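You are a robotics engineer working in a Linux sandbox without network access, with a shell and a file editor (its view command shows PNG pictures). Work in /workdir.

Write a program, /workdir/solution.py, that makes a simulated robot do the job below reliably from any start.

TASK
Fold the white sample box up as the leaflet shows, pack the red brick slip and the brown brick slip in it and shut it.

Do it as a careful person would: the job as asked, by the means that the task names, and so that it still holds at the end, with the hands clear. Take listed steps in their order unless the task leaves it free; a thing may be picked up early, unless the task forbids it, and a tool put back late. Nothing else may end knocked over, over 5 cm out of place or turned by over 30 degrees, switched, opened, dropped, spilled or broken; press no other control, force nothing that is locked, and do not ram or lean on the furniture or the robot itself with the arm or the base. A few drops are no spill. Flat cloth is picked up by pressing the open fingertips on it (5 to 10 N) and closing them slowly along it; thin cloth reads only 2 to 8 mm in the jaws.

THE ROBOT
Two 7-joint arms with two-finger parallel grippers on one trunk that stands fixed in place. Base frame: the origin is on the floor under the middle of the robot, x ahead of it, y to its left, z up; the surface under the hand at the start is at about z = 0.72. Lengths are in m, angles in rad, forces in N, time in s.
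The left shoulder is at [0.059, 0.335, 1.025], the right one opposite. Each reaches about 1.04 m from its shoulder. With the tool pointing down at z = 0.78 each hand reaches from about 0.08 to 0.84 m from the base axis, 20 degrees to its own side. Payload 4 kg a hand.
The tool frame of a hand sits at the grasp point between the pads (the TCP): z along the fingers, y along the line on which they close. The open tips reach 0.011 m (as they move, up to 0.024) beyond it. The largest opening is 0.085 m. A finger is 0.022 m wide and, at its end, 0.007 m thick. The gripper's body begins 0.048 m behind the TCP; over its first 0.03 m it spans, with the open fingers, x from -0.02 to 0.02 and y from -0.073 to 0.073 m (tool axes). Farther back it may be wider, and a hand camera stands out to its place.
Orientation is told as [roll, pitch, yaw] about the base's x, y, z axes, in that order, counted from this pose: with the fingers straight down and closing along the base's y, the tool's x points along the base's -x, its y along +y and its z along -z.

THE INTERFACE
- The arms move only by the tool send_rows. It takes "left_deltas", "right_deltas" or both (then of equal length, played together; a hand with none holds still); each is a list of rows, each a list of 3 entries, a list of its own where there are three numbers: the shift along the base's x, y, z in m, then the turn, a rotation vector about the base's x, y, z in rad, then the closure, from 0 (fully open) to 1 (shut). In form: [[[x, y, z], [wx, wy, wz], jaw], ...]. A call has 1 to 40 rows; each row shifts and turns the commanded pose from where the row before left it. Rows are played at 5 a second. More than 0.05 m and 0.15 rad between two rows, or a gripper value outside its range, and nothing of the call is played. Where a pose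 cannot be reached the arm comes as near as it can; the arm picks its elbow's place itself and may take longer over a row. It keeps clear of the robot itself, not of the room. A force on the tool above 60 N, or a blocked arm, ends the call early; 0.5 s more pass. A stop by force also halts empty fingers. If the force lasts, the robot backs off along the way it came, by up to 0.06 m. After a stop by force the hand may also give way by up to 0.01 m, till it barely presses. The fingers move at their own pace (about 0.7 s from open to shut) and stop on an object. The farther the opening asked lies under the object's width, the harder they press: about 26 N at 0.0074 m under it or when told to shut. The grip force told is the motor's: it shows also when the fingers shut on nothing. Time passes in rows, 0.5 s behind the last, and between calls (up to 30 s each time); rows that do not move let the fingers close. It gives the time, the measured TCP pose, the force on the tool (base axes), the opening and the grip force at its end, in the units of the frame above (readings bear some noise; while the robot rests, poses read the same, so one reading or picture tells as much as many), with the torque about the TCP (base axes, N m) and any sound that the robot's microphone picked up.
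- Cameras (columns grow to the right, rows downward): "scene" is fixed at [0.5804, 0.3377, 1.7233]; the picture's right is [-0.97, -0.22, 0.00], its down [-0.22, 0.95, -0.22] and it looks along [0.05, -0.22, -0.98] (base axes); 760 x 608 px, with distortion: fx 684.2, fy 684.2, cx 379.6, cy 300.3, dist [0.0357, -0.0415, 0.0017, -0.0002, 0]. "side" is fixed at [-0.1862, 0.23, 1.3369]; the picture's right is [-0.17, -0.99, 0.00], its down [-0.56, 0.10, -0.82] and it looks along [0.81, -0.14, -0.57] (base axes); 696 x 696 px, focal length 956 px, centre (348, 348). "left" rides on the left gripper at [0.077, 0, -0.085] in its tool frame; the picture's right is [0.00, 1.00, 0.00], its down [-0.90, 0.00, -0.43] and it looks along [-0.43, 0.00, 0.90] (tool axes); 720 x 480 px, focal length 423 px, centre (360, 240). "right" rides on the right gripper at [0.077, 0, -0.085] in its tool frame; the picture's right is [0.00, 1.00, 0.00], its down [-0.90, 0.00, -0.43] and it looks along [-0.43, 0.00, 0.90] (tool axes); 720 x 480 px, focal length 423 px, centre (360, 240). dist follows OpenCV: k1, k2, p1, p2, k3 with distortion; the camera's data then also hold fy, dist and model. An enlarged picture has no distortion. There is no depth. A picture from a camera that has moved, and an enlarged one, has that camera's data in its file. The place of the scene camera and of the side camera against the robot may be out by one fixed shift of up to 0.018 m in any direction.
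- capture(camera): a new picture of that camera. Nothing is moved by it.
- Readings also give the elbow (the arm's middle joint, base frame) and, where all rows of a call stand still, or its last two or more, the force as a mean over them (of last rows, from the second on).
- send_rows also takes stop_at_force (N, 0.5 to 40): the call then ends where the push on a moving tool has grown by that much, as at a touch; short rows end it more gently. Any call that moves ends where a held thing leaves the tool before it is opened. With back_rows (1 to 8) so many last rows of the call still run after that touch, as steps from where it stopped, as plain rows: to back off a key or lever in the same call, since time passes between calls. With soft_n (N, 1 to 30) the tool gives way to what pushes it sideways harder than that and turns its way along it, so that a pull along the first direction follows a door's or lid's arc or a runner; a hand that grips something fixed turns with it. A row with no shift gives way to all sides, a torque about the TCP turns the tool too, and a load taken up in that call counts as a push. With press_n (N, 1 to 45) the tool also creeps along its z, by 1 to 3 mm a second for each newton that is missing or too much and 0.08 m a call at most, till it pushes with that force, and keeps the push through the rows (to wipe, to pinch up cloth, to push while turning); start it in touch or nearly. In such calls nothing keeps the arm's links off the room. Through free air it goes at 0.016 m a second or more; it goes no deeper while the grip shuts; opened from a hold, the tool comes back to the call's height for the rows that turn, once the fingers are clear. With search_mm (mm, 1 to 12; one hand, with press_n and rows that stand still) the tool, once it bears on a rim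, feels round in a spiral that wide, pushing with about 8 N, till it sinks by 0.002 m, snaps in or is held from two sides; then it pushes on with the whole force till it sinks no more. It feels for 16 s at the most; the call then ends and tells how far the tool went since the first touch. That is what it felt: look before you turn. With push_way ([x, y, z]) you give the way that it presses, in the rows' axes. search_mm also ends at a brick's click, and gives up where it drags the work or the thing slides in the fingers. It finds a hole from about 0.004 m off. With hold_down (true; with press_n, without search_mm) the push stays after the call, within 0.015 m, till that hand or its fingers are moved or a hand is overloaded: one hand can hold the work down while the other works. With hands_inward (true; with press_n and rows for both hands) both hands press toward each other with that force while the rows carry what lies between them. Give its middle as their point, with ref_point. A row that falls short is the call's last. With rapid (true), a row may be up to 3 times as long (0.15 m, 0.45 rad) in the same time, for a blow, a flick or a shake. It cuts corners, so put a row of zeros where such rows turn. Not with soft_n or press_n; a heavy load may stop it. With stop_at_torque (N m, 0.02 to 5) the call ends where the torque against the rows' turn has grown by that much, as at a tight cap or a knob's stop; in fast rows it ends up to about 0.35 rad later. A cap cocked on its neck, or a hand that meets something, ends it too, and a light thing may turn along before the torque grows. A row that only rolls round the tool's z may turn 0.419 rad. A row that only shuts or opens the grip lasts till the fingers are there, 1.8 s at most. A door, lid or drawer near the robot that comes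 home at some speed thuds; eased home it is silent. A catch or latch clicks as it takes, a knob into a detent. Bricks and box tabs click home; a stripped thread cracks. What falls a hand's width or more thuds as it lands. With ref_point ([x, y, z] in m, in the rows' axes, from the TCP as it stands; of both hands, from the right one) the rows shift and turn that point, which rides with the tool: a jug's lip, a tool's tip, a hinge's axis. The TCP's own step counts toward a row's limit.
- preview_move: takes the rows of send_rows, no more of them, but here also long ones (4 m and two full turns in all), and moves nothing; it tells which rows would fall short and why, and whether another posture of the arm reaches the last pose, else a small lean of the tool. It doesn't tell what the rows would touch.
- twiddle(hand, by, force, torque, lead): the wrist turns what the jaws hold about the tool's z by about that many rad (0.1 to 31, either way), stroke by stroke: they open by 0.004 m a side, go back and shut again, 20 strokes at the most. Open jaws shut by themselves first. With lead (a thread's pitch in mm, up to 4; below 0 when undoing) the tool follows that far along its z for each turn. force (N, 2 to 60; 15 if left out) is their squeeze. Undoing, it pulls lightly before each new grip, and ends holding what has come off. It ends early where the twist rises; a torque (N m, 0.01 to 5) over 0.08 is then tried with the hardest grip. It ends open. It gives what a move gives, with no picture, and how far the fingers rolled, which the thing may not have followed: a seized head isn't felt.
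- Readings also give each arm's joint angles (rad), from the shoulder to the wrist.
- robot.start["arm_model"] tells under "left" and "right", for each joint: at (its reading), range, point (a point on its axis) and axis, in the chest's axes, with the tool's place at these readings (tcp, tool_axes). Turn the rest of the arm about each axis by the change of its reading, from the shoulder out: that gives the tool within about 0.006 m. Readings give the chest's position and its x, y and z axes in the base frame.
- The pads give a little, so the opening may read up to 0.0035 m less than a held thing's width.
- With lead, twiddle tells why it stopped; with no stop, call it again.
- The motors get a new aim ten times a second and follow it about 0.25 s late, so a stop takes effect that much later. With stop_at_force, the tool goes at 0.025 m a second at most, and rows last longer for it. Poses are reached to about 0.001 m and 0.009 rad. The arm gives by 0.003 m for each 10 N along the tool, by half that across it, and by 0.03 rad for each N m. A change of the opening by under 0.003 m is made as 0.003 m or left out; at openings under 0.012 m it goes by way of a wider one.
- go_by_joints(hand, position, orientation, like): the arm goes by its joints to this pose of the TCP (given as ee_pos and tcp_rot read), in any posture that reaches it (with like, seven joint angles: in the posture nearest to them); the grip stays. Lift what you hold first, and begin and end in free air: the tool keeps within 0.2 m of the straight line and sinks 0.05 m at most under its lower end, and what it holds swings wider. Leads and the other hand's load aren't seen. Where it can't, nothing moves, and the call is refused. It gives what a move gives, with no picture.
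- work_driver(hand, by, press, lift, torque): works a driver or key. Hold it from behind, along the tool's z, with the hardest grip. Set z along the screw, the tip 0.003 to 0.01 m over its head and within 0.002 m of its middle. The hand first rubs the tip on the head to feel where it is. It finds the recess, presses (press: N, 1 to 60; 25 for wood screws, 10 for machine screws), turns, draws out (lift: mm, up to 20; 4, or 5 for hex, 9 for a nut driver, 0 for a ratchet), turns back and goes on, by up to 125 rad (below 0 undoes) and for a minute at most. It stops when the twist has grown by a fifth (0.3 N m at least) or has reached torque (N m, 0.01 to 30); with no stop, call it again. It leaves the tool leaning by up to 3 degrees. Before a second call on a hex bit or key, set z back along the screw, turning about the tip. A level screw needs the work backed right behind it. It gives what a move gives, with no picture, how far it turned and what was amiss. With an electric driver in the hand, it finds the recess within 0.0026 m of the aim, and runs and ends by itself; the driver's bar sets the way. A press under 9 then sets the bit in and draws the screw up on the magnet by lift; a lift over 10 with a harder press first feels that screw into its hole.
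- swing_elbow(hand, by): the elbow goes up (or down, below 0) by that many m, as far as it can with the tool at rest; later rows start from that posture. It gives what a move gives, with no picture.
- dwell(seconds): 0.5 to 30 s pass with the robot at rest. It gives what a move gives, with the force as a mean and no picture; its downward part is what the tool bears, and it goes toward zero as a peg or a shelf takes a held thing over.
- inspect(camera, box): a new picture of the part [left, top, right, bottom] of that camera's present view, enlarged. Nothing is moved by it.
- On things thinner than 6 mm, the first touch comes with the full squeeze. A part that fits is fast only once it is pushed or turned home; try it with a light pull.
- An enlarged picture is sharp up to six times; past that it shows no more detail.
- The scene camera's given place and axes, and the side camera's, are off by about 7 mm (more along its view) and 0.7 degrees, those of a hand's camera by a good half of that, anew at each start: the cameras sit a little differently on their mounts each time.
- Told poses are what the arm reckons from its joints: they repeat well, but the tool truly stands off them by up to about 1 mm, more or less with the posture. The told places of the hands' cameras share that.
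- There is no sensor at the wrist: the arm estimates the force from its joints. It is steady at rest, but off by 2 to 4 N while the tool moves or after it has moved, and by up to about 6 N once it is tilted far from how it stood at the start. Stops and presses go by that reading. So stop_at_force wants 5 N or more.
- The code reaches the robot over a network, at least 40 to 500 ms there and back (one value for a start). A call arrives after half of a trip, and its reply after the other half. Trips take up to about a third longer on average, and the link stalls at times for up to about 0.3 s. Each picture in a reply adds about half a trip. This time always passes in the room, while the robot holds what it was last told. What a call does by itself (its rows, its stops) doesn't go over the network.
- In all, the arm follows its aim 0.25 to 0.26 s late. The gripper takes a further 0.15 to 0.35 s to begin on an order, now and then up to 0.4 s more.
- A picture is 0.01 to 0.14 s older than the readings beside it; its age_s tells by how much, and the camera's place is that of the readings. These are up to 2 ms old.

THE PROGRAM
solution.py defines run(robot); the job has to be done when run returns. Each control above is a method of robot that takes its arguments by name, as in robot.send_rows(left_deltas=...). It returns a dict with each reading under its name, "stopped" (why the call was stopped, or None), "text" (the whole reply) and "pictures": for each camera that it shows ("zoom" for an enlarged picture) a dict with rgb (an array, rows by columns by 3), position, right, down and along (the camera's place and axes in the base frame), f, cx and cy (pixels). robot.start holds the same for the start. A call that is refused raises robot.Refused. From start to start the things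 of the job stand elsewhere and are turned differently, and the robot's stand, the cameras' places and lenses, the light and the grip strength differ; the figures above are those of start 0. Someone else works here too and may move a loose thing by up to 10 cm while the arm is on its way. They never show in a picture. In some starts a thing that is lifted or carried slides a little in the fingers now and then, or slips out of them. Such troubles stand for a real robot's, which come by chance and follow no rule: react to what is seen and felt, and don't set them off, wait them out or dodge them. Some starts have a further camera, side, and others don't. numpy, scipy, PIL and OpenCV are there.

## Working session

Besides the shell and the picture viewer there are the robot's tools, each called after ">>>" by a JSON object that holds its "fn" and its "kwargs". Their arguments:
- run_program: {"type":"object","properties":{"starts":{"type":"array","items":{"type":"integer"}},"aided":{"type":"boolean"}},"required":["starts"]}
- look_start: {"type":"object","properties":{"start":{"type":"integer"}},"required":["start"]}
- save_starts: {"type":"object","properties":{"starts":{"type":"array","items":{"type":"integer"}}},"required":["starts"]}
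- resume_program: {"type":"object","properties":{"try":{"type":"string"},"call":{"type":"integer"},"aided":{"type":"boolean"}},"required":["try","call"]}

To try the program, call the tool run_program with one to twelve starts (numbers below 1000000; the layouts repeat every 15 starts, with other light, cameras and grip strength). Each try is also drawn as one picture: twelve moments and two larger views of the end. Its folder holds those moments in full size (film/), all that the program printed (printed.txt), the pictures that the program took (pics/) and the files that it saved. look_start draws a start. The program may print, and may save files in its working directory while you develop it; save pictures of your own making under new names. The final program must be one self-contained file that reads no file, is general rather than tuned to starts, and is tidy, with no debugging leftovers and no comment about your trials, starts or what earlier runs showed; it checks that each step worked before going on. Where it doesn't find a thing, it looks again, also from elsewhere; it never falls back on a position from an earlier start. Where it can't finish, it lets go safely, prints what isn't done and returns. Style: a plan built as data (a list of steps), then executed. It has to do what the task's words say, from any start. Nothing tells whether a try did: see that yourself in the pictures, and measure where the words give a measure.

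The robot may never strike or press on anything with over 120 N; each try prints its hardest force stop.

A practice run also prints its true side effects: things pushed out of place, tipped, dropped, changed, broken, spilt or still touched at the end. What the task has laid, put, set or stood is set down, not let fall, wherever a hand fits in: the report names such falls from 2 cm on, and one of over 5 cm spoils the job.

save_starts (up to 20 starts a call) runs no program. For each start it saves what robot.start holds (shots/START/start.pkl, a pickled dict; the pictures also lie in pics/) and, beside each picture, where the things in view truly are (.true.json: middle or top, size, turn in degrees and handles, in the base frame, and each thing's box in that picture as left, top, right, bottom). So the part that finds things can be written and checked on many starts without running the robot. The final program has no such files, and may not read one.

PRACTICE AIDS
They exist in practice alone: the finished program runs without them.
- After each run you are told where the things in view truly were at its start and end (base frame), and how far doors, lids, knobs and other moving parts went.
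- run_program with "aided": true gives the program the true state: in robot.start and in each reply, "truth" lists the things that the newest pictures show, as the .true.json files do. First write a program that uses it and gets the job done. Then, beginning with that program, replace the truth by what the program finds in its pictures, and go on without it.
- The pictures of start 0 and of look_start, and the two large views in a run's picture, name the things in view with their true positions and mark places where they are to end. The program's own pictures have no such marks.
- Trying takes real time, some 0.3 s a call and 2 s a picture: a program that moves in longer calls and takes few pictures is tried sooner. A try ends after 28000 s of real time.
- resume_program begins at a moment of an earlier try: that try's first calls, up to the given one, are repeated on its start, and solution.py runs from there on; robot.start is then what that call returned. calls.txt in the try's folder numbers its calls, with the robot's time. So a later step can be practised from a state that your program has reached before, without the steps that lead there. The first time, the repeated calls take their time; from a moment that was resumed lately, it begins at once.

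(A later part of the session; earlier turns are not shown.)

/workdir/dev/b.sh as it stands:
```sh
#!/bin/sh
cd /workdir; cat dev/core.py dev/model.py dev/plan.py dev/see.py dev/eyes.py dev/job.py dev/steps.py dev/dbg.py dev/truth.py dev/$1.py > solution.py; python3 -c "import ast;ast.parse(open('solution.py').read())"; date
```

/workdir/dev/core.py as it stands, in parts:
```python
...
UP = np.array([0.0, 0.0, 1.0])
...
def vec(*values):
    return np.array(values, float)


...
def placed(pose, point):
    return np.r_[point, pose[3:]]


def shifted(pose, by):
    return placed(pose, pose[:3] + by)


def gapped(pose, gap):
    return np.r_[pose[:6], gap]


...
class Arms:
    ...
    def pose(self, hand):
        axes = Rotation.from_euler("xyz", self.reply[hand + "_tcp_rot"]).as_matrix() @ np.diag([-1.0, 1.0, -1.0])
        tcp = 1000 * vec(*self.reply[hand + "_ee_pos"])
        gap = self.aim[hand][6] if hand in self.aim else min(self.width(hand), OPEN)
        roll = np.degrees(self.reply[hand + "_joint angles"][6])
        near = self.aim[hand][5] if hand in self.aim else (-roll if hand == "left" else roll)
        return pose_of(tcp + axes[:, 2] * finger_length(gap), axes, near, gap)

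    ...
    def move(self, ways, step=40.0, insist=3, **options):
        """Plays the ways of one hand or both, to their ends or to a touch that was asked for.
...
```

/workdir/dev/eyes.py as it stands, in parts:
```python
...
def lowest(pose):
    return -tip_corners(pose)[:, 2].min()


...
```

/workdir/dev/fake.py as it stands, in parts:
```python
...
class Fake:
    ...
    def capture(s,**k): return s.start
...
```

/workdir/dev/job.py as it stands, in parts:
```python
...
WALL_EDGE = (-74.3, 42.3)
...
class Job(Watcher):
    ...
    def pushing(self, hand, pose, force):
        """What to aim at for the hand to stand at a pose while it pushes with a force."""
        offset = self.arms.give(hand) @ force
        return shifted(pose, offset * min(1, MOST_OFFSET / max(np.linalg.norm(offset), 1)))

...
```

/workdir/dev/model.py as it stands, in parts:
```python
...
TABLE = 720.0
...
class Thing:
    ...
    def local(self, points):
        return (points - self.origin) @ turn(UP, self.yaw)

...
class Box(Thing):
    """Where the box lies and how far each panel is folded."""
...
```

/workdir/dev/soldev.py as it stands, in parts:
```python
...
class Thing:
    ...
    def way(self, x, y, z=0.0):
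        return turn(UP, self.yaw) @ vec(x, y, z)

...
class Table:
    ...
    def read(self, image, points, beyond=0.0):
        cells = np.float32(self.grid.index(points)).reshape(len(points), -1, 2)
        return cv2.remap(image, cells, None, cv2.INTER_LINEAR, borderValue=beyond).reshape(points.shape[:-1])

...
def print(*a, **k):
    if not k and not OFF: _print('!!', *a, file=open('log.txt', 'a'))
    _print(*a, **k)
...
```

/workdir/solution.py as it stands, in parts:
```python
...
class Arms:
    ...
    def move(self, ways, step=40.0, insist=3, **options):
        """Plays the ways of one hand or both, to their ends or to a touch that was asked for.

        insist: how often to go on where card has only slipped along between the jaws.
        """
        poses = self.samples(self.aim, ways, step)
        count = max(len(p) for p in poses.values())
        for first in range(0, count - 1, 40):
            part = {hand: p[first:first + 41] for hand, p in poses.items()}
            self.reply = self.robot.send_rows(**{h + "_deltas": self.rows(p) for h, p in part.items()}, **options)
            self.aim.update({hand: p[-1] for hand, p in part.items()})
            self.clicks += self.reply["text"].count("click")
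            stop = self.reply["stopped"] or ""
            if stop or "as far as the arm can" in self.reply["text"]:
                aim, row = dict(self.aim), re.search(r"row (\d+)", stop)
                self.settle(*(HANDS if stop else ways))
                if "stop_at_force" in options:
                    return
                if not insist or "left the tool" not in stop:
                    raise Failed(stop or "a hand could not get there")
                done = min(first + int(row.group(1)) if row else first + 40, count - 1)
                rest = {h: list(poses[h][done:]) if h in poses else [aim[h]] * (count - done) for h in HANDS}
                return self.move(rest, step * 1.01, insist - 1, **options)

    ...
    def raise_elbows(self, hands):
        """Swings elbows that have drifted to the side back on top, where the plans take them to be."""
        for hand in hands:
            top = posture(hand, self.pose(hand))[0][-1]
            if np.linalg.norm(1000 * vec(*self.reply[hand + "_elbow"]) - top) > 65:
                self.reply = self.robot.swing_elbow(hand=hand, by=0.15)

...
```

```bash
cd /workdir; for d in runs/084_start* runs/085_start* runs/088*; do echo $d $(grep -o ' wt=[0-9]*' $d/log.txt | tr -d '\n' | sed 's/ wt=/ /g' | awk '{for(i=NF-7;i<=NF;i++) printf "%s ", $i}') clicks: $(grep -c click $d/log.txt); done; sed -n '/== roll the front/,/== bring the lid/p' runs/085_start4117/log.txt | cut -c1-240
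```

```text
runs/084_start4005 90 90 90 90 90 90 90 90 clicks: 1
runs/084_start4021 90 90 90 90 90 89 89 89 clicks: 1
runs/084_start4037 88 88 88 88 88 88 88 88 clicks: 1
runs/084_start4053 90 90 90 90 90 90 90 89 clicks: 1
runs/085_start4069 89 89 89 89 89 89 89 89 clicks: 1
runs/085_start4085 85 85 85 85 85 85 85 85 clicks: 1
runs/085_start4101 86 86 86 86 86 86 86 86 clicks: 1
runs/085_start4117 56 58 60 84 90 89 86 86 clicks: 1
runs/085_start4133 87 87 87 87 87 87 87 86 clicks: 1
runs/085_start4149 89 89 89 89 89 89 89 89 clicks: 1
runs/085_start4165 90 90 90 90 90 90 90 89 clicks: 1
runs/085_start4181 86 86 86 86 86 86 86 86 clicks: 1
runs/085_start4197 90 90 90 90 90 90 90 90 clicks: 1
runs/085_start4213 90 90 90 90 90 90 90 89 clicks: 1
runs/085_start4229 84 84 84 84 84 84 84 84 clicks: 1
runs/088_start4245 89 89 89 89 89 89 89 89 clicks: 1
runs/088_start4262 58 69 90 89 89 89 86 86 clicks: 1
== roll the front over the ears and lock it (call 128)
  share right [30,-70,18] [11,-4,-19] hold [-60,-65,47] [-20,7,-169] room 40
  share right [30,-70,18] [11,-4,-19] hold [0,45,5] [0,12,-30] room 38
 #129 t=289 travel:1013 l[0,45,95] F[-1,0,-1] w0 r[31,-114,136] F[0,0,0] w58 room 71 
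  [130] right hand out of reach, approached as far as the arm can: row 1
 ~ locate has_moved good 249 bad 106 shift 1.4
 #133 t=293 approach:1164 l[0,45,17] F[-1,0,0] w0 r[30,-115,58] F[1,2,-0] w58  
 #134 t=295 take_hold:1214 l[0,45,4] F[0,1,36] w0 r[30,-114,60] F[-1,0,-1] w58  
 #135 t=299 roll_front:1441 l[0,45,4] F[1,1,35] w0 r[29,-56,55] F[3,-2,-4] w58  rs=81 rfe=88 lfe=88 fw=85
 #136 t=303 roll_front:1445 l[0,45,4] F[0,1,36] w0 r[28,-64,46] F[-1,-2,0] w33  fw=89 Y=129
 #137 t=308 roll_front:1446 l[0,45,4] F[1,2,35] w0 r[29,-62,17] F[1,0,6] w28  rs=84 wt=18 iw=126
 #138 t=311 roll_front:1450 l[0,45,4] F[1,2,36] w0 r[28,-70,16] F[-2,1,-3] w14  ls=86 wt=46 iw=124 X=567
 #139 t=312 release:1221 l[0,46,17] F[-2,0,-1] w0 r[31,-70,18] F[0,2,-2] w9  rs=87 wt=56 X=570
 #140 t=318 travel:1013 l[-59,-64,56] F[-1,0,2] w0 r[30,-69,18] F[2,-1,-2] w9 room 30 wt=58 iw=121
 #141 t=321 roll_front:1456 l[-59,-64,48] F[0,-8,48] w0 r[31,-69,18] F[4,1,-4] w9  wt=60 iw=119
  [142] heard: click, click
 #142 t=323 roll_front:1458 l[-58,-63,46] F[3,-7,41] w0 r[31,-70,13] F[3,1,24] w10  rs=89 ls=89 wt=84 iw=97
 #143 t=326 roll_front:1459 l[-59,-62,45] F[2,-6,41] w0 r[31,-70,14] F[1,0,-1] w18  wt=90 iw=90 A=-20
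 #144 t=328 roll_front:1465 l[-59,-65,92] F[-2,2,0] w0 r[31,-70,58] F[-2,1,-1] w26  Y=131
 #145 t=333 roll_front:1471 l[-59,-65,92] F[-2,1,0] w0 r[32,-70,67] F[1,1,-3] w0  
 #146 t=336 travel:1013 l[-126,25,210] F[-1,0,0] w0 r[-16,-202,209] F[0,1,-2] w0 room 31 
  [147] left hand out of reach, approached as far as the arm can: row 1
  [148] right hand out of reach, approached as far as the arm can: row 1
 ~ locate look good 244 bad 20 shift 2.5
LOOK t=338 box[569,131,-20] err[-0.7,0.2] -0.3 rs=89-1 ls=89-1 rfe=90+0 lfe=90+0 fw=89+0 wt=89-9 iw=90+9 brown[25,-247] e3 red[-136,-191] e2
== bring the lid within reach (call 150)
```

```bash
cd /workdir; dev/b.sh e2
```

```text
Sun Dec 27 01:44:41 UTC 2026
```

>>> {"fn": "run_program", "kwargs": {"starts": [5122], "aided": true}}

```text
start 5122: the program ran to its end; ended at 600 s after 288 calls; force stops 0; side effects: none; picture: runs/090_start5122/film.png
truly, at the start (base frame, m): white sample box middle [0.568, 0.129, 0.721], turned -18.0 degrees; red brick slip middle [0.374, 0.018, 0.73], turned 18.0 degrees; white sample box inside top [0.568, 0.13, 0.723], turned -18.0 degrees; brown brick slip middle [0.508, -0.111, 0.73], turned 176.0 degrees; white sample box left lid wing middle [0.536, 0.332, 0.721], turned to 0.0 degrees (shut 90.0, open 0.0); white sample box lid middle [0.623, 0.302, 0.721], turned to 0.0 degrees (shut 90.0, open 0.0); white sample box left back ear middle [0.5, 0.248, 0.721], turned to 0.0 degrees (shut 90.0, open 0.0); white sample box back wall middle [0.596, 0.218, 0.721], turned to -0.0 degrees (shut 90.0, open 0.0); white sample box lid flap middle [0.648, 0.382, 0.721], turned to 0.0 degrees (shut 90.0, open 0.0); white sample box right lid wing middle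 [0.711, 0.277, 0.721], turned to 0.0 degrees (shut 90.0, open 0.0); white sample box left side middle [0.471, 0.159, 0.721], turned to 0.0 degrees (shut 90.0, open 0.0); white sample box inner wall middle [0.526, -0.004, 0.721], turned to 0.0 degrees (shut 90.0, open 0.0); white sample box right back ear middle [0.692, 0.187, 0.721], turned to 0.0 degrees (shut 90.0, open 0.0); white sample box wall top middle [0.532, 0.017, 0.721], turned to 0.0 degrees (shut 90.0, open 0.0); white sample box front wall middle [0.539, 0.039, 0.721], turned to -0.0 degrees (shut 90.0, open 0.0); white sample box right front ear middle [0.635, 0.008, 0.721], turned to 0.0 degrees (shut 90.0, open 0.0)
truly, at the end (base frame, m): white sample box middle [0.4, 0.106, 0.721], turned -53.0 degrees; red brick slip middle [0.387, 0.139, 0.733], turned 37.0 degrees; white sample box inside top [0.401, 0.107, 0.723], turned -53.0 degrees; brown brick slip middle [0.423, 0.084, 0.733], turned -142.0 degrees; white sample box wall top middle [0.343, 0.063, 0.761], turned to 88.9 degrees (shut 90.0, open 0.0); white sample box lid flap middle [0.35, 0.068, 0.743], turned to 85.3 degrees (shut 90.0, open 0.0); white sample box front wall middle [0.341, 0.061, 0.741], turned to 89.2 degrees (shut 90.0, open 0.0); white sample box inner wall middle [0.346, 0.065, 0.741], turned to 90.1 degrees (shut 90.0, open 0.0); white sample box right front ear middle [0.378, 0.017, 0.741], turned to 89.5 degrees (shut 90.0, open 0.0); white sample box lid middle [0.406, 0.11, 0.759], turned to 94.0 degrees (shut 90.0, open 0.0); white sample box left back ear middle [0.421, 0.196, 0.741], turned to 89.2 degrees (shut 90.0, open 0.0); white sample box left front ear middle [0.309, 0.109, 0.741], turned to 89.5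 degrees (shut 90.0, open 0.0); white sample box right lid wing middle [0.45, 0.048, 0.745], turned to 91.8 degrees (shut 90.0, open 0.0); white sample box back wall middle [0.46, 0.151, 0.741], turned to 86.8 degrees (shut 90.0, open 0.0); white sample box right side middle [0.449, 0.041, 0.741], turned to 89.5 degrees (shut 90.0, open 0.0); white sample box left lid wing middle [0.357, 0.17, 0.745], turned to 89.7 degrees (shut 90.0, open 0.0)
truly, parts that move: white sample box left lid wing turns from 90 (shut) to 0 (open) degrees: 0 at the start, 0 to 172 on the way, 89.7 at the end; white sample box lid turns from 90 (shut) to 0 (open) degrees: 0 at the start, -0.3 to 94 on the way, 94 at the end; white sample box left back ear turns from 90 (shut) to 0 (open) degrees: 0 at the start, -70.5 to 160.8 on the way, 89.2 at the end; white sample box back wall turns from 90 (shut) to 0 (open) degrees: -0 at the start, -0.9 to 90.6 on the way, 86.8 at the end; white sample box lid flap turns from 90 (shut) to 0 (open) degrees: 0 at the start, 0 to 128.6 on the way, 85.3 at the end; white sample box right lid wing turns from 90 (shut) to 0 (open) degrees: 0 at the start, 0 to 172 on the way, 91.8 at the end; white sample box left side turns from 90 (shut) to 0 (open) degrees: 0 at the start, 0 to 159.7 on the way, 89.5 at the end; white sample box inner wall turns from 90 (shut) to 0 (open) degrees: 0 at the start, 0 to 124.1 on the way, 90.1 at the end
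left: []
```

```bash
cd /workdir; cp dev/final_089.py solution.py; d=$(ls -d runs/*_start5122 | tail -1); grep -n -E '^==|wt=|click' $d/log.txt | sed -n '8,70p' | cut -c1-220
```

```text
118:== fold the left back ear in (call 114)
131:== crease the front (call 126)
138: #133 t=278 raise_front:1389 l[0,59,4] F[1,6,36] w0 r[0,-161,25] F[0,-19,8] w0  wt=15 iw=22 Y=144
139: #134 t=280 raise_front:1390 l[0,59,4] F[1,5,36] w0 r[-1,-173,0] F[0,-3,5] w0  wt=1 iw=6
140: #135 t=287 raise_front:1392 l[0,59,4] F[1,6,36] w0 r[-2,-120,30] F[-1,-1,2] w0  wt=6 iw=109
141: #136 t=291 raise_front:1401 l[0,59,4] F[1,6,36] w0 r[-1,-132,1] F[-1,-19,4] w0  wt=4 iw=87
142: #137 t=293 raise_front:1402 l[0,60,4] F[1,6,35] w0 r[-1,-117,34] F[0,-15,10] w0  fw=46 wt=5 iw=78
143: #138 t=295 raise_front:1403 l[0,59,4] F[1,6,36] w0 r[0,-146,61] F[0,0,0] w0  fw=20 wt=3
147:LOOK t=299 box[552,145,-19] err[0.7,0.4] 0.0 fw=20-2 wt=3+3 iw=77-1 brown[41,-257] e0 red[-118,-199] e1
148:== roll the front over the ears and lock it (call 142)
157: #150 t=324 roll_front:1452 l[0,45,4] F[2,1,36] w0 r[29,-63,21] F[-2,-4,16] w29  rs=83 ls=83 rfe=90 lfe=90 fw=90 wt=21 iw=119
158: #151 t=327 roll_front:1456 l[0,45,4] F[1,1,36] w0 r[29,-71,20] F[-1,-2,5] w13  rs=86 ls=86 wt=45 iw=124
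159: #152 t=328 release:1227 l[0,45,16] F[-1,-1,-1] w0 r[30,-70,20] F[-2,-1,5] w9  wt=55 Y=147
160: #153 t=332 travel:1014 l[-60,-66,54] F[0,-1,1] w0 r[30,-70,20] F[-1,0,5] w9 room 26 wt=57 iw=122
162:  [155] heard: click, click
163: #155 t=336 roll_front:1464 l[-60,-65,41] F[6,-5,36] w0 r[30,-70,16] F[0,1,31] w10  rs=89 ls=89 wt=89 iw=92
164: #156 t=339 roll_front:1465 l[-61,-64,41] F[5,-4,37] w0 r[30,-70,16] F[-1,1,1] w17  wt=93 iw=87
170:LOOK t=352 box[549,148,-19] err[-0.3,1.3] -0.3 rs=90-2 ls=90-2 rfe=90+0 lfe=90+0 fw=89+0 wt=92-24 iw=87+12 brown[48,-257] e2 red[-113,-201] e2
171:== bring the lid within reach (call 162)
185: #176 t=381 draw_near:1732 l[0,-70,27] F[-1,0,0] w10 r[91,-434,290] F[0,-1,1] w0  wt=92 iw=89
186: #177 t=386 draw_near:1736 l[0,-70,62] F[0,-1,1] w28 r[349,-191,290] F[0,0,1] w0  wt=89 X=410 Y=99 A=-49
189:LOOK t=389 box[410,99,-49] err[-1.1,1.3] -0.3 wt=89-21 iw=90+9 brown[225,-63] e2 red[334,-63] e2
190:== fold the right lid wing up (call 180)
204:LOOK t=419 box[408,101,-49] err[-0.4,2.1] -0.2 wt=89-21 iw=90+9 rlw=92-1 brown[227,-64] e2 red[336,-64] e2
205:== fold the left lid wing up (call 194)
219:LOOK t=447 box[408,101,-51] err[-1.3,2.5] 0.1 wt=89-21 iw=90+9 llw=90+1 brown[230,-57] e2 red[339,-54] e2
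220:== fold the lid flap up (call 208)
233:LOOK t=474 box[404,99,-51] err[-0.8,2.3] -0.1 wt=89-21 iw=90+9 lf=65+0 brown[230,-52] e2 red[340,-48] e2
234:== pack the red slip (call 221)
246:LOOK t=501 box[404,99,-51] err[-1.1,1.0] 0.0 wt=89-21 iw=90+9 brown[231,-51] e2 red[-33,10] e3
247:== push the red slip aside (call 234)
255:LOOK t=513 box[401,103,-52] err[-1.3,0.4] -0.2 wt=89-21 iw=90+9 brown[236,-47] e0 red[-33,10] e2
256:== pack the brown slip (call 241)
271:LOOK t=537 box[400,106,-53] err[-1.2,0.6] 0.4 wt=89-21 iw=90+9 red[-36,10] e2 brown[31,4] e1
272:== leave the red slip in the box (call 255)
275:LOOK t=540 box[400,106,-53] err[-0.9,0.6] 0.5 wt=89-21 iw=90+9 red[-36,10] e2 brown[32,5] e1
276:== crease the back wall (call 258)
289:LOOK t=562 box[400,106,-52] err[-0.9,1.3] -0.5 wt=89-21 iw=90+9 bw=13+0 red[-35,10] e1 brown[31,6] e3
290:== shut the lid (call 271)
306:LOOK t=600 box[400,106,-53] err[-2.8,0.9] 0.1 lbe=89-5 wt=89-21 iw=90+9 bw=87+0 lid=94-4 lf=85+5 red[-33,10] e2 brown[33,7] e3
```

```bash
cd /workdir; cmp solution.py dev/final_089.py && echo same; ls runs | tail -3; tr '\n' ';' < runs/089_start5122/calls.txt | cut -c1-7000 | sed 's/send_rows/S/g; s/capture/c/g; s/swing_elbow/e/g; s/ s / /g'
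```

```text
same
089_start5138
089_start5154
090_start5122
1 1.5 e;2 3.2 e;3 6.3 S;4 6.4 c;5 12.3 S;6 12.5 c;7 12.7 c;8 19.8 S;9 21.6 e;10 21.7 c;11 22.0 c;12 25.0 S;13 26.8 e;14 26.9 c;15 27.2 c;16 33.2 S;17 33.4 c;18 34.8 S;19 36.6 S;20 38.5 S;21 41.9 S;22 42.1 c;23 42.3 c;24 44.2 S;25 46.2 S;26 49.6 S;27 52.0 e;28 52.1 c;29 52.4 c;30 53.8 S;31 55.9 S;32 57.7 S;33 59.4 S;34 66.1 S;35 69.3 S;36 70.6 S;37 73.6 S;38 73.8 c;39 74.1 c;40 85.1 S;41 86.8 e;42 86.9 c;43 87.2 c;44 88.7 S;45 90.7 S;46 92.4 S;47 94.0 S;48 100.9 S;49 104.7 S;50 106.0 S;51 108.7 S;52 108.8 c;53 109.1 c;54 115.0 S;55 115.1 c;56 115.4 c;57 116.8 S;58 118.7 S;59 124.2 S;60 130.2 S;61 131.6 S;62 133.9 S;63 134.0 c;64 134.3 c;65 139.2 S;66 139.4 c;67 140.8 S;68 144.9 S;69 148.3 S;70 148.5 c;71 148.7 c;72 152.8 S;73 154.0 e;74 154.2 c;75 154.4 c;76 156.6 S;77 158.4 S;78 163.7 S;79 169.3 S;80 170.6 S;81 173.1 S;82 173.2 c;83 173.5 c;84 177.9 S;85 178.1 c;86 178.3 c;87 179.7 S;88 181.7 S;89 187.0 S;90 192.7 S;91 193.9 S;92 196.3 S;93 196.5 c;94 196.8 c;95 201.2 S;96 201.3 c;97 201.6 c;98 202.9 S;99 205.0 S;100 210.6 S;101 215.9 S;102 217.3 S;103 220.2 S;104 220.3 c;105 220.6 c;106 226.9 S;107 227.1 c;108 227.4 c;109 229.0 S;110 230.8 S;111 232.7 S;112 234.3 S;113 236.6 S;114 243.8 S;115 247.1 S;116 249.1 S;117 251.3 S;118 252.6 S;119 255.1 S;120 255.2 c;121 255.5 c;122 262.3 S;123 262.4 c;124 262.7 c;125 264.8 S;126 266.7 S;127 270.7 S;128 274.9 S;129 279.0 S;130 281.8 S;131 283.1 S;132 288.1 S;133 289.7 e;134 292.4 S;135 294.6 S;136 297.3 S;137 300.0 S;138 304.6 S;139 310.5 S;140 311.8 e;141 312.0 c;142 312.2 c;143 320.6 S;144 320.8 c;145 322.1 S;146 323.9 S;147 325.6 S;148 330.6 S;149 330.8 c;150 331.1 c;151 332.9 S;152 335.0 S;153 338.9 S;154 339.0 c;155 340.3 S;156 342.2 S;157 344.1 S;158 347.6 S;159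 347.7 c;160 348.0 c;161 349.9 S;162 352.0 S;163 355.6 S;164 355.8 c;165 356.8 S;166 359.3 S;167 364.1 S;168 367.2 S;169 367.3 c;170 367.6 c;171 375.9 S;172 377.4 e;173 377.5 c;174 377.8 c;175 379.4 S;176 381.5 S;177 383.4 S;178 385.0 S;179 391.3 S;180 394.9 S;181 396.3 S;182 398.6 S;183 399.8 e;184 399.9 c;185 400.2 c;186 410.6 S;187 410.8 c;188 411.0 c;189 412.3 S;190 414.2 S;191 416.0 S;192 417.7 S;193 423.9 S;194 426.8 S;195 428.4 S;196 431.7 S;197 433.1 e;198 434.4 e;199 434.6 c;200 434.8 c;201 438.7 S;202 439.9 e;203 440.1 c;204 440.4 c;205 442.0 S;206 444.0 S;207 446.1 S;208 447.6 S;209 452.6 S;210 456.2 S;211 457.5 S;212 460.7 S;213 460.9 c;214 461.1 c;215 465.1 S;216 465.3 c;217 466.6 S;218 468.4 S;219 470.2 S;220 473.8 S;221 474.0 c;222 474.2 c;223 477.2 S;224 480.0 S;225 482.3 S;226 482.4 c;227 482.7 c;228 485.7 S;229 485.9 c;230 487.1 S;231 490.4 S;232 492.6 S;233 492.8 c;234 493.1 c;235 496.8 S;236 496.9 c;237 498.2 S;238 500.1 S;239 501.7 S;240 506.8 S;241 507.0 c;242 507.2 c;243 510.2 S;244 511.4 S;245 513.9 S;246 516.9 S;247 517.1 c;248 517.4 c;249 519.5 S;250 519.6 c;251 520.0 c;252 524.2 S;253 524.4 c;254 524.6 c;255 526.0 S;256 527.6 S;257 528.9 S;258 533.7 S;259 535.8 S;260 536.8 S;261 539.3 S;262 539.5 c;263 539.8 c;264 546.6 S;265 547.9 e;266 548.0 c;267 548.3 c;268 549.6 S;269 551.1 S;270 559.7 S;271 560.6 S;272 562.5 S;273 563.9 S;274 566.2 S;275 568.2 S;276 569.7 S;277 571.3 S;278 572.6 e;279 575.5 S;280 575.7 c;281 575.9 c;
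```

```bash
cd /workdir; cat > solution.py <<'E'
def run(robot):
    s = robot.start
    print(s["text"][:900])
E
```

```text
(no output)
```

>>> {"fn": "resume_program", "kwargs": {"try": "089_start5122", "call": 139, "aided": true}}

```text
start 5122: the program ran to its end; ended at 311 s after 0 calls; force stops 0; side effects: none; picture: runs/091_start5122/film.png
truly, at the start (base frame, m): white sample box middle [0.568, 0.129, 0.721], turned -18.0 degrees; red brick slip middle [0.374, 0.018, 0.73], turned 18.0 degrees; white sample box inside top [0.568, 0.13, 0.723], turned -18.0 degrees; brown brick slip middle [0.508, -0.111, 0.73], turned 176.0 degrees; white sample box left lid wing middle [0.536, 0.332, 0.721], turned to 0.0 degrees (shut 90.0, open 0.0); white sample box lid middle [0.623, 0.302, 0.721], turned to 0.0 degrees (shut 90.0, open 0.0); white sample box left back ear middle [0.5, 0.248, 0.721], turned to 0.0 degrees (shut 90.0, open 0.0); white sample box back wall middle [0.596, 0.218, 0.721], turned to -0.0 degrees (shut 90.0, open 0.0); white sample box lid flap middle [0.648, 0.382, 0.721], turned to 0.0 degrees (shut 90.0, open 0.0); white sample box right lid wing middle [0.711, 0.277, 0.721], turned to 0.0 degrees (shut 90.0, open 0.0); white sample box left side middle [0.471, 0.159, 0.721], turned to 0.0 degrees (shut 90.0, open 0.0); white sample box inner wall middle [0.526, -0.004, 0.721], turned to 0.0 degrees (shut 90.0, open 0.0); white sample box right back ear middle [0.692, 0.187, 0.721], turned to 0.0 degrees (shut 90.0, open 0.0); white sample box wall top middle [0.532, 0.017, 0.721], turned to 0.0 degrees (shut 90.0, open 0.0); white sample box front wall middle [0.539, 0.039, 0.721], turned to -0.0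 degrees (shut 90.0, open 0.0); white sample box right front ear middle [0.635, 0.008, 0.721], turned to 0.0 degrees (shut 90.0, open 0.0)
truly, at the end (base frame, m): white sample box middle [0.555, 0.153, 0.722], turned -18.0 degrees; red brick slip middle [0.376, -0.004, 0.73], turned -12.0 degrees; white sample box inside top [0.555, 0.154, 0.723], turned -18.0 degrees; brown brick slip middle [0.508, -0.111, 0.73], turned 176.0 degrees; white sample box right back ear middle [0.635, 0.204, 0.741], turned to 82.5 degrees (shut 90.0, open 0.0); white sample box right side middle [0.633, 0.127, 0.741], turned to 88.7 degrees (shut 90.0, open 0.0); white sample box wall top middle [0.533, 0.085, 0.761], turned to 81.3 degrees (shut 90.0, open 0.0); white sample box back wall middle [0.584, 0.242, 0.722], turned to -0.0 degrees (shut 90.0, open 0.0); white sample box left back ear middle [0.521, 0.241, 0.741], turned to 83.1 degrees (shut 90.0, open 0.0); white sample box front wall middle [0.532, 0.082, 0.741], turned to 89.3 degrees (shut 90.0, open 0.0); white sample box inner wall middle [0.534, 0.089, 0.742], turned to 97.5 degrees (shut 90.0, open 0.0); white sample box left front ear middle [0.478, 0.103, 0.741], turned to 89.5 degrees (shut 90.0, open 0.0); white sample box right lid wing middle [0.699, 0.3, 0.722], turned to 0.0 degrees (shut 90.0, open 0.0); white sample box lid middle [0.612, 0.326, 0.721], turned to 0.0 degrees (shut 90.0, open 0.0); white sample box right front ear middle [0.588, 0.067, 0.741], turned to 89.5 degrees (shut 90.0, open 0.0); white sample box left side middle [0.477, 0.178, 0.741], turned to 88.7 degrees (shut 90.0, open 0.0)
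truly, parts that move: white sample box left lid wing turns from 90 (shut) to 0 (open) degrees: 0 at the start, 0 to 0.2 on the way, 0.2 at the end; white sample box lid turns from 90 (shut) to 0 (open) degrees: 0 at the start, -0.1 to 0.2 on the way, 0 at the end; white sample box left back ear turns from 90 (shut) to 0 (open) degrees: 0 at the start, -72.2 to 160.6 on the way, 83.1 at the end; white sample box back wall turns from 90 (shut) to 0 (open) degrees: -0 at the start, -0.5 to 0.3 on the way, -0 at the end; white sample box lid flap turns from 90 (shut) to 0 (open) degrees: 0 at the start, 0 to 0 on the way, -0 at the end; white sample box right lid wing turns from 90 (shut) to 0 (open) degrees: 0 at the start, 0 to 0 on the way, 0 at the end; white sample box left side turns from 90 (shut) to 0 (open) degrees: 0 at the start, 0 to 160.3 on the way, 88.7 at the end; white sample box inner wall turns from 90 (shut) to 0 (open) degrees: 0 at the start, 0 to 125.2 on the way, 97.5 at the end
time_s: 310.5
left_ee_pos: [0.628, 0.213, 0.9531]
left_tcp_rot: [-0.005, -0.002, 2.616]
left_contact_force: [-1.3, -0.7, 2.1]
left_ft_torque: [0.44, -0.33, -0.09]
left_width: 0.0
left_grip_force: 30.8
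left_joint angles: [0.365, 0.724, 0.332, 1.122, -0.218, 1.33, 0.468]
left_elbow: [0.3241, 0.236, 1.3389]
right_ee_pos: [0.4785, -0.0377, 0.9535]
right_tcp_rot: [-0.005, -0.005, 2.615]
right_contact_force: [-0.7, 0.2, 0.8]
right_ft_torque: [0.02, -0.05, 0.07]
right_width: 0.0
right_grip_force: 32.9
right_joint angles: [0.953, 0.59, 0.59, 1.431, -0.342, 1.222, -0.852]
right_elbow: [0.2021, -0.1408, 1.3729]
left joints allow a turn about the tool's z of: [3.142, -4.014]
right joints allow a turn about the tool's z of: [2.793, -4.887]
chest position: [-0.0001, 0.0, 1.0248]
chest axes: [[1.0, 0.0, 0.0], [0.0, 1.0, 0.0], [0.0, 0.0, 1.0]]
```

```bash
cd /workdir; cp dev/final_089.py solution.py
```

```text
(no output)
```

```bash
cd /workdir; cat > solution.py <<'E'
import numpy as np
def show(tag, r, robot):
    c = robot.capture(camera="scene")
    t = {x['name'].replace('white sample box ', ''): x for x in c.get('truth') or []}
    print(tag, r['right_ee_pos'], r['right_tcp_rot'], r['right_contact_force'], r['right_width'], 'L', r['left_ee_pos'], r['left_contact_force'],
          {k: t[k]['now'] for k in ('wall top', 'inner wall', 'front wall') if k in t}, t.get('white sample box', {}).get('centre'), t.get('white sample box', {}).get('yaw'),
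          [l for l in r['text'].split('\n') if 'heard' in l])
def run(robot):
    show('start', robot.start, robot)
    robot.capture(camera="right"); robot.capture(camera="left")
E
```

```text
(no output)
```

>>> {"fn": "resume_program", "kwargs": {"try": "089_start5122", "call": 137, "aided": true}}

```text
start 5122: the program ran to its end; ended at 301 s after 3 calls; force stops 0; side effects: none; picture: runs/092_start5122/film.png
truly, at the start (base frame, m): white sample box middle [0.568, 0.129, 0.721], turned -18.0 degrees; red brick slip middle [0.374, 0.018, 0.73], turned 18.0 degrees; white sample box inside top [0.568, 0.13, 0.723], turned -18.0 degrees; brown brick slip middle [0.508, -0.111, 0.73], turned 176.0 degrees; white sample box left lid wing middle [0.536, 0.332, 0.721], turned to 0.0 degrees (shut 90.0, open 0.0); white sample box lid middle [0.623, 0.302, 0.721], turned to 0.0 degrees (shut 90.0, open 0.0); white sample box left back ear middle [0.5, 0.248, 0.721], turned to 0.0 degrees (shut 90.0, open 0.0); white sample box back wall middle [0.596, 0.218, 0.721], turned to -0.0 degrees (shut 90.0, open 0.0); white sample box lid flap middle [0.648, 0.382, 0.721], turned to 0.0 degrees (shut 90.0, open 0.0); white sample box right lid wing middle [0.711, 0.277, 0.721], turned to 0.0 degrees (shut 90.0, open 0.0); white sample box left side middle [0.471, 0.159, 0.721], turned to 0.0 degrees (shut 90.0, open 0.0); white sample box inner wall middle [0.526, -0.004, 0.721], turned to 0.0 degrees (shut 90.0, open 0.0); white sample box right back ear middle [0.692, 0.187, 0.721], turned to 0.0 degrees (shut 90.0, open 0.0); white sample box wall top middle [0.532, 0.017, 0.721], turned to 0.0 degrees (shut 90.0, open 0.0); white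 sample box front wall middle [0.539, 0.039, 0.721], turned to -0.0 degrees (shut 90.0, open 0.0); white sample box right front ear middle [0.635, 0.008, 0.721], turned to 0.0 degrees (shut 90.0, open 0.0)
truly, at the end (base frame, m): white sample box middle [0.555, 0.153, 0.721], turned -18.0 degrees; red brick slip middle [0.376, -0.004, 0.73], turned -12.0 degrees; white sample box inside top [0.555, 0.155, 0.723], turned -18.0 degrees; brown brick slip middle [0.508, -0.111, 0.73], turned 176.0 degrees; white sample box wall top middle [0.533, 0.085, 0.761], turned to 81.3 degrees (shut 90.0, open 0.0); white sample box right front ear middle [0.588, 0.068, 0.741], turned to 89.5 degrees (shut 90.0, open 0.0); white sample box inner wall middle [0.534, 0.089, 0.742], turned to 97.5 degrees (shut 90.0, open 0.0); white sample box front wall middle [0.532, 0.082, 0.741], turned to 89.3 degrees (shut 90.0, open 0.0); white sample box left front ear middle [0.478, 0.103, 0.741], turned to 89.5 degrees (shut 90.0, open 0.0); white sample box right side middle [0.633, 0.127, 0.741], turned to 88.7 degrees (shut 90.0, open 0.0); white sample box left side middle [0.477, 0.178, 0.741], turned to 88.7 degrees (shut 90.0, open 0.0); white sample box right back ear middle [0.635, 0.204, 0.741], turned to 82.5 degrees (shut 90.0, open 0.0); white sample box left back ear middle [0.521, 0.241, 0.741], turned to 83.1 degrees (shut 90.0, open 0.0); white sample box back wall middle [0.584, 0.242, 0.722], turned to 0.0 degrees (shut 90.0, open 0.0); white sample box lid middle [0.612, 0.326, 0.722], turned to -0.0 degrees (shut 90.0, open 0.0); white sample box right lid wing middle [0.699, 0.3, 0.722], turned to 0.0 degrees (shut 90.0, open 0.0)
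truly, parts that move: white sample box left lid wing turns from 90 (shut) to 0 (open) degrees: 0 at the start, 0 to 0.2 on the way, 0.2 at the end; white sample box lid turns from 90 (shut) to 0 (open) degrees: 0 at the start, -0.1 to 0.2 on the way, -0 at the end; white sample box left back ear turns from 90 (shut) to 0 (open) degrees: 0 at the start, -72.2 to 160.6 on the way, 83.1 at the end; white sample box back wall turns from 90 (shut) to 0 (open) degrees: -0 at the start, -0.5 to 0.3 on the way, 0 at the end; white sample box lid flap turns from 90 (shut) to 0 (open) degrees: 0 at the start, 0 to 0 on the way, -0 at the end; white sample box right lid wing turns from 90 (shut) to 0 (open) degrees: 0 at the start, 0 to 0 on the way, 0 at the end; white sample box left side turns from 90 (shut) to 0 (open) degrees: 0 at the start, 0 to 160.3 on the way, 88.7 at the end; white sample box inner wall turns from 90 (shut) to 0 (open) degrees: 0 at the start, 0 to 125.2 on the way, 97.5 at the end
start [0.5687, 0.0706, 0.8065] [-0.016, -0.201, 2.833] [0.1, -0.1, -0.3] 0.0262 L [0.4764, 0.1066, 0.8326] [-2.7, -0.4, -0.2] {'wall top': 81.3, 'inner wall': 97.5, 'front wall': 89.3} [0.555, 0.153, 0.721] -18.0 []
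```

```bash
cd /workdir; cp solution.py dev/e12.py; cp dev/final_089.py solution.py; ls runs/092*/pics
```

```text
170_scene.json
170_scene.png
171_right.json
171_right.png
172_left.json
172_left.png
```

```bash
cd /workdir; cat dev/core.py dev/model.py dev/plan.py dev/see.py dev/eyes.py dev/job.py > solution.py; cat >> solution.py <<'E'

def run(robot):
    job = Job(robot); arms = job.arms; hand = 'right'
    box = Box(vec(555, 153, TABLE), -18)
    def show(tag):
        t = {}
        for cam in ('scene', 'left'):
            t.update({x['name'].replace('white sample box ', ''): x for x in robot.capture(camera=cam).get('truth') or []})
        print(tag, box.local(arms.pose(hand)[:3]).round(1), arms.force(hand), {k: t[k]['now'] for k in ('wall top', 'inner wall', 'front wall') if k in t}, arms.clicks)
    grip = arms.pose(hand); print(grip.round(1), box.local(grip[:3]).round(1))
    xy = grip[:2]
    for force in (36, 44, 52):
        top = placed(gapped(grip, 0), (*xy, TABLE + WALL_EDGE[1] + lowest(grip)))
        above = shifted(top, 22 * UP)
        arms.move({hand: [above] * 4 + [top] + [job.pushing(hand, top, -force * UP)] * 3}, step=8)
        show('press %d' % force)
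        arms.move({hand: [top, above]}, step=8)
        show('after')
E
grep -n "MOST_OFFSET" dev/*.py | grep -v -e soldev -e final | head -3
```

```text
dev/eyes.py:8:MOST_OFFSET = 31.0
dev/job.py:30:        return shifted(pose, offset * min(1, MOST_OFFSET / max(np.linalg.norm(offset), 1)))
```

>>> {"fn": "resume_program", "kwargs": {"try": "089_start5122", "call": 137, "aided": true}}

```text
start 5122: the program ran to its end; ended at 319 s after 18 calls; force stops 0; side effects: none; picture: runs/093_start5122/film.png
truly, at the start (base frame, m): white sample box middle [0.568, 0.129, 0.721], turned -18.0 degrees; red brick slip middle [0.374, 0.018, 0.73], turned 18.0 degrees; white sample box inside top [0.568, 0.13, 0.723], turned -18.0 degrees; brown brick slip middle [0.508, -0.111, 0.73], turned 176.0 degrees; white sample box left lid wing middle [0.536, 0.332, 0.721], turned to 0.0 degrees (shut 90.0, open 0.0); white sample box lid middle [0.623, 0.302, 0.721], turned to 0.0 degrees (shut 90.0, open 0.0); white sample box left back ear middle [0.5, 0.248, 0.721], turned to 0.0 degrees (shut 90.0, open 0.0); white sample box back wall middle [0.596, 0.218, 0.721], turned to -0.0 degrees (shut 90.0, open 0.0); white sample box lid flap middle [0.648, 0.382, 0.721], turned to 0.0 degrees (shut 90.0, open 0.0); white sample box right lid wing middle [0.711, 0.277, 0.721], turned to 0.0 degrees (shut 90.0, open 0.0); white sample box left side middle [0.471, 0.159, 0.721], turned to 0.0 degrees (shut 90.0, open 0.0); white sample box inner wall middle [0.526, -0.004, 0.721], turned to 0.0 degrees (shut 90.0, open 0.0); white sample box right back ear middle [0.692, 0.187, 0.721], turned to 0.0 degrees (shut 90.0, open 0.0); white sample box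 wall top middle [0.532, 0.017, 0.721], turned to 0.0 degrees (shut 90.0, open 0.0); white sample box front wall middle [0.539, 0.039, 0.721], turned to -0.0 degrees (shut 90.0, open 0.0); white sample box right front ear middle [0.635, 0.008, 0.721], turned to 0.0 degrees (shut 90.0, open 0.0)
truly, at the end (base frame, m): white sample box middle [0.555, 0.153, 0.722], turned -18.0 degrees; red brick slip middle [0.376, -0.004, 0.73], turned -12.0 degrees; white sample box inside top [0.556, 0.155, 0.723], turned -18.0 degrees; brown brick slip middle [0.508, -0.111, 0.73], turned 176.0 degrees; white sample box wall top middle [0.533, 0.085, 0.761], turned to 81.3 degrees (shut 90.0, open 0.0); white sample box right front ear middle [0.588, 0.068, 0.741], turned to 89.5 degrees (shut 90.0, open 0.0); white sample box inner wall middle [0.534, 0.089, 0.742], turned to 97.5 degrees (shut 90.0, open 0.0); white sample box front wall middle [0.532, 0.082, 0.741], turned to 89.3 degrees (shut 90.0, open 0.0); white sample box left front ear middle [0.478, 0.104, 0.741], turned to 89.5 degrees (shut 90.0, open 0.0); white sample box right side middle [0.633, 0.128, 0.741], turned to 88.6 degrees (shut 90.0, open 0.0); white sample box left side middle [0.477, 0.179, 0.741], turned to 88.6 degrees (shut 90.0, open 0.0); white sample box right back ear middle [0.635, 0.204, 0.741], turned to 82.5 degrees (shut 90.0, open 0.0); white sample box left back ear middle [0.521, 0.241, 0.741], turned to 83.1 degrees (shut 90.0, open 0.0); white sample box back wall middle [0.584, 0.242, 0.722], turned to -0.1 degrees (shut 90.0, open 0.0); white sample box lid middle [0.612, 0.326, 0.721], turned to 0.0 degrees (shut 90.0, open 0.0); white sample box left lid wing middle [0.525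, 0.357, 0.722], turned to 0.2 degrees (shut 90.0, open 0.0)
truly, parts that move: white sample box left lid wing turns from 90 (shut) to 0 (open) degrees: 0 at the start, 0 to 0.2 on the way, 0.2 at the end; white sample box lid turns from 90 (shut) to 0 (open) degrees: 0 at the start, 0 to 0.1 on the way, 0 at the end; white sample box left back ear turns from 90 (shut) to 0 (open) degrees: 0 at the start, 0 to 83.1 on the way, 83.1 at the end; white sample box back wall turns from 90 (shut) to 0 (open) degrees: -0 at the start, -0.5 to -0 on the way, -0.1 at the end; white sample box lid flap turns from 90 (shut) to 0 (open) degrees: 0 at the start, 0 to 0 on the way, 0 at the end; white sample box right lid wing turns from 90 (shut) to 0 (open) degrees: 0 at the start, 0 to 0 on the way, 0 at the end; white sample box left side turns from 90 (shut) to 0 (open) degrees: 0 at the start, 0 to 88.7 on the way, 88.6 at the end; white sample box inner wall turns from 90 (shut) to 0 (open) degrees: 0 at the start, 0 to 97.5 on the way, 97.5 at the end
[564.4  72.4 783.7  10.7  -4.4 -17.8  26.2] [ 33.9 -73.8  63.7]
press 36 [ 33.9 -73.1  43.7] [-0.3  0.9 36.9] {'wall top': 81.3, 'inner wall': 97.5, 'front wall': 90.6} 0
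after [ 34.5 -73.9  66. ] [-0.2  1.   0.9] {'wall top': 81.3, 'inner wall': 97.5, 'front wall': 89.3} 0
press 44 [ 33.6 -73.9  43.4] [-0.7  0.2 36.6] {'wall top': 81.3, 'inner wall': 97.5, 'front wall': 90.6} 0
after [ 34.  -74.   66.2] [-0.8 -0.6  1.5] {'wall top': 81.3, 'inner wall': 97.5, 'front wall': 89.3} 0
press 52 [ 33.9 -73.3  43.4] [-0.4  1.6 36.6] {'wall top': 81.3, 'inner wall': 97.5, 'front wall': 90.6} 0
after [ 34.  -73.8  66.6] [-0.7  0.2  1.3] {'wall top': 81.3, 'inner wall': 97.5, 'front wall': 89.3} 0
```

```bash
cd /workdir; cp solution.py dev/e12_full.txt; cp dev/final_089.py solution.py
```

```text
(no output)
```

```bash
cd /workdir; sed -e 's/    for force in (36, 44, 52):/    for force, inward in ((36, 2), (36, 4), (36, 7), (36, 10)):\n        xy = (grip[:3] + box.way(0, inward))[:2]/' dev/e12_full.txt > solution.py; tail -12 solution.py
```

```text
            t.update({x['name'].replace('white sample box ', ''): x for x in robot.capture(camera=cam).get('truth') or []})
        print(tag, box.local(arms.pose(hand)[:3]).round(1), arms.force(hand), {k: t[k]['now'] for k in ('wall top', 'inner wall', 'front wall') if k in t}, arms.clicks)
    grip = arms.pose(hand); print(grip.round(1), box.local(grip[:3]).round(1))
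    xy = grip[:2]
    for force, inward in ((36, 2), (36, 4), (36, 7), (36, 10)):
        xy = (grip[:3] + box.way(0, inward))[:2]
        top = placed(gapped(grip, 0), (*xy, TABLE + WALL_EDGE[1] + lowest(grip)))
        above = shifted(top, 22 * UP)
        arms.move({hand: [above] * 4 + [top] + [job.pushing(hand, top, -force * UP)] * 3}, step=8)
        show('press %d' % force)
        arms.move({hand: [top, above]}, step=8)
        show('after')
```

>>> {"fn": "resume_program", "kwargs": {"try": "089_start5122", "call": 137, "aided": true}}

```text
start 5122: the program ran to its end; ended at 325 s after 24 calls; force stops 0; side effects: none; picture: runs/094_start5122/film.png
truly, at the start (base frame, m): white sample box middle [0.568, 0.129, 0.721], turned -18.0 degrees; red brick slip middle [0.374, 0.018, 0.73], turned 18.0 degrees; white sample box inside top [0.568, 0.13, 0.723], turned -18.0 degrees; brown brick slip middle [0.508, -0.111, 0.73], turned 176.0 degrees; white sample box left lid wing middle [0.536, 0.332, 0.721], turned to 0.0 degrees (shut 90.0, open 0.0); white sample box lid middle [0.623, 0.302, 0.721], turned to 0.0 degrees (shut 90.0, open 0.0); white sample box left back ear middle [0.5, 0.248, 0.721], turned to 0.0 degrees (shut 90.0, open 0.0); white sample box back wall middle [0.596, 0.218, 0.721], turned to -0.0 degrees (shut 90.0, open 0.0); white sample box lid flap middle [0.648, 0.382, 0.721], turned to 0.0 degrees (shut 90.0, open 0.0); white sample box right lid wing middle [0.711, 0.277, 0.721], turned to 0.0 degrees (shut 90.0, open 0.0); white sample box left side middle [0.471, 0.159, 0.721], turned to 0.0 degrees (shut 90.0, open 0.0); white sample box inner wall middle [0.526, -0.004, 0.721], turned to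 0.0 degrees (shut 90.0, open 0.0); white sample box right back ear middle [0.692, 0.187, 0.721], turned to 0.0 degrees (shut 90.0, open 0.0); white sample box wall top middle [0.532, 0.017, 0.721], turned to 0.0 degrees (shut 90.0, open 0.0); white sample box front wall middle [0.539, 0.039, 0.721], turned to -0.0 degrees (shut 90.0, open 0.0); white sample box right front ear middle [0.635, 0.008, 0.721], turned to 0.0 degrees (shut 90.0, open 0.0)
truly, at the end (base frame, m): white sample box middle [0.55, 0.145, 0.722], turned -18.0 degrees; red brick slip middle [0.376, -0.004, 0.73], turned -12.0 degrees; white sample box inside top [0.551, 0.146, 0.723], turned -18.0 degrees; brown brick slip middle [0.508, -0.111, 0.73], turned 176.0 degrees; white sample box wall top middle [0.528, 0.077, 0.76], turned to 92.2 degrees (shut 90.0, open 0.0); white sample box right front ear middle [0.582, 0.059, 0.741], turned to 89.5 degrees (shut 90.0, open 0.0); white sample box inner wall middle [0.529, 0.081, 0.741], turned to 86.7 degrees (shut 90.0, open 0.0); white sample box front wall middle [0.527, 0.074, 0.741], turned to 89.2 degrees (shut 90.0, open 0.0); white sample box left front ear middle [0.473, 0.095, 0.741], turned to 89.5 degrees (shut 90.0, open 0.0); white sample box right side middle [0.628, 0.119, 0.741], turned to 89.5 degrees (shut 90.0, open 0.0); white sample box left side middle [0.473, 0.17, 0.741], turned to 89.5 degrees (shut 90.0, open 0.0); white sample box right back ear middle [0.63, 0.196, 0.741], turned to 82.5 degrees (shut 90.0, open 0.0); white sample box left back ear middle [0.517, 0.233, 0.741], turned to 83.0 degrees (shut 90.0, open 0.0); white sample box back wall middle [0.58, 0.234, 0.722], turned to -0.1 degrees (shut 90.0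, open 0.0); white sample box lid middle [0.608, 0.318, 0.721], turned to 0.1 degrees (shut 90.0, open 0.0); white sample box right lid wing middle [0.695, 0.291, 0.722], turned to 0.0 degrees (shut 90.0, open 0.0)
truly, parts that move: white sample box left lid wing turns from 90 (shut) to 0 (open) degrees: 0 at the start, 0 to 0 on the way, 0 at the end; white sample box lid turns from 90 (shut) to 0 (open) degrees: 0 at the start, -0.8 to 0.1 on the way, 0.1 at the end; white sample box left back ear turns from 90 (shut) to 0 (open) degrees: 0 at the start, 0 to 83.1 on the way, 83 at the end; white sample box back wall turns from 90 (shut) to 0 (open) degrees: -0 at the start, -1.7 to -0 on the way, -0.1 at the end; white sample box lid flap turns from 90 (shut) to 0 (open) degrees: 0 at the start, 0 to 0 on the way, 0 at the end; white sample box right lid wing turns from 90 (shut) to 0 (open) degrees: 0 at the start, 0 to 0 on the way, 0 at the end; white sample box left side turns from 90 (shut) to 0 (open) degrees: 0 at the start, 0 to 89.5 on the way, 89.5 at the end; white sample box inner wall turns from 90 (shut) to 0 (open) degrees: 0 at the start, 0 to 97.5 on the way, 86.7 at the end
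[564.4  72.4 783.7  10.7  -4.4 -17.8  26.2] [ 33.9 -73.8  63.7]
press 36 [ 34.2 -71.1  43.8] [-0.2  1.1 37.3] {'wall top': 83.2, 'inner wall': 97.5, 'front wall': 90.6} 0
after [ 33.8 -71.9  66.8] [-0.3  1.1  0.7] {'wall top': 81.3, 'inner wall': 97.5, 'front wall': 89.3} 0
press 36 [ 33.9 -69.2  43.6] [ 0.7  2.2 35.4] {'wall top': 85.1, 'inner wall': 95.6, 'front wall': 90.5} 0
after [ 33.6 -69.6  66.4] [-0.9 -0.2  1.1] {'wall top': 83.8, 'inner wall': 95.1, 'front wall': 89.2} 0
press 36 [ 32.8 -67.6  37.1] [ 2.   3.2 27.6] {'wall top': 93.6, 'inner wall': 86.6, 'front wall': 89.3} 0
after [ 33.6 -66.9  66.7] [-0.7 -0.1  0. ] {'wall top': 92.3, 'inner wall': 86.7, 'front wall': 89.2} 0
press 36 [ 32.8 -66.2  35.2] [ 2.2  3.3 25.7] {'wall top': 93.9, 'inner wall': 86.7, 'front wall': 89.4} 0
after [ 33.8 -63.8  66.4] [ 0.2 -0.4  0.6] {'wall top': 92.2, 'inner wall': 86.7, 'front wall': 89.2} 0
```

```bash
cd /workdir; cp dev/final_089.py solution.py
```

```text
(no output)
```

```bash
cd /workdir; python3 - <<'E'
s=open('dev/e12_full.txt').read()
s=s.replace("    for force in (36, 44, 52):","    grip = grip + np.r_[0, 0, 0, box.way(0, 10)[:2], 0, 0]\n    for force, inward in ((36, 0), (36, 2), (36, 4), (36, 6), (36, 8)):\n        xy = (grip[:3] + box.way(0, inward))[:2]")
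s=s.replace("TABLE + WALL_EDGE[1] + lowest(grip)))\n        above = shifted(top, 22 * UP)\n        arms.move({hand: [above] * 4 + [top] + [job","TABLE + WALL_EDGE[1] + lowest(grip) - 1))\n        above = shifted(top, 22 * UP)\n        arms.move({hand: [above] * 4 + [top] + [job")
s=s.replace("if k in t}, arms.clicks)","if k in t}, t['white sample box']['centre'])")
open('solution.py','w').write(s)
E
tail -8 solution.py; grep -n -A3 "^def lowest" solution.py
```

```text
    for force, inward in ((36, 0), (36, 2), (36, 4), (36, 6), (36, 8)):
        xy = (grip[:3] + box.way(0, inward))[:2]
        top = placed(gapped(grip, 0), (*xy, TABLE + WALL_EDGE[1] + lowest(grip) - 1))
        above = shifted(top, 22 * UP)
        arms.move({hand: [above] * 4 + [top] + [job.pushing(hand, top, -force * UP)] * 3}, step=8)
        show('press %d' % force)
        arms.move({hand: [top, above]}, step=8)
        show('after')
883:def lowest(pose):
884-    return -tip_corners(pose)[:, 2].min()
885-
886-
```

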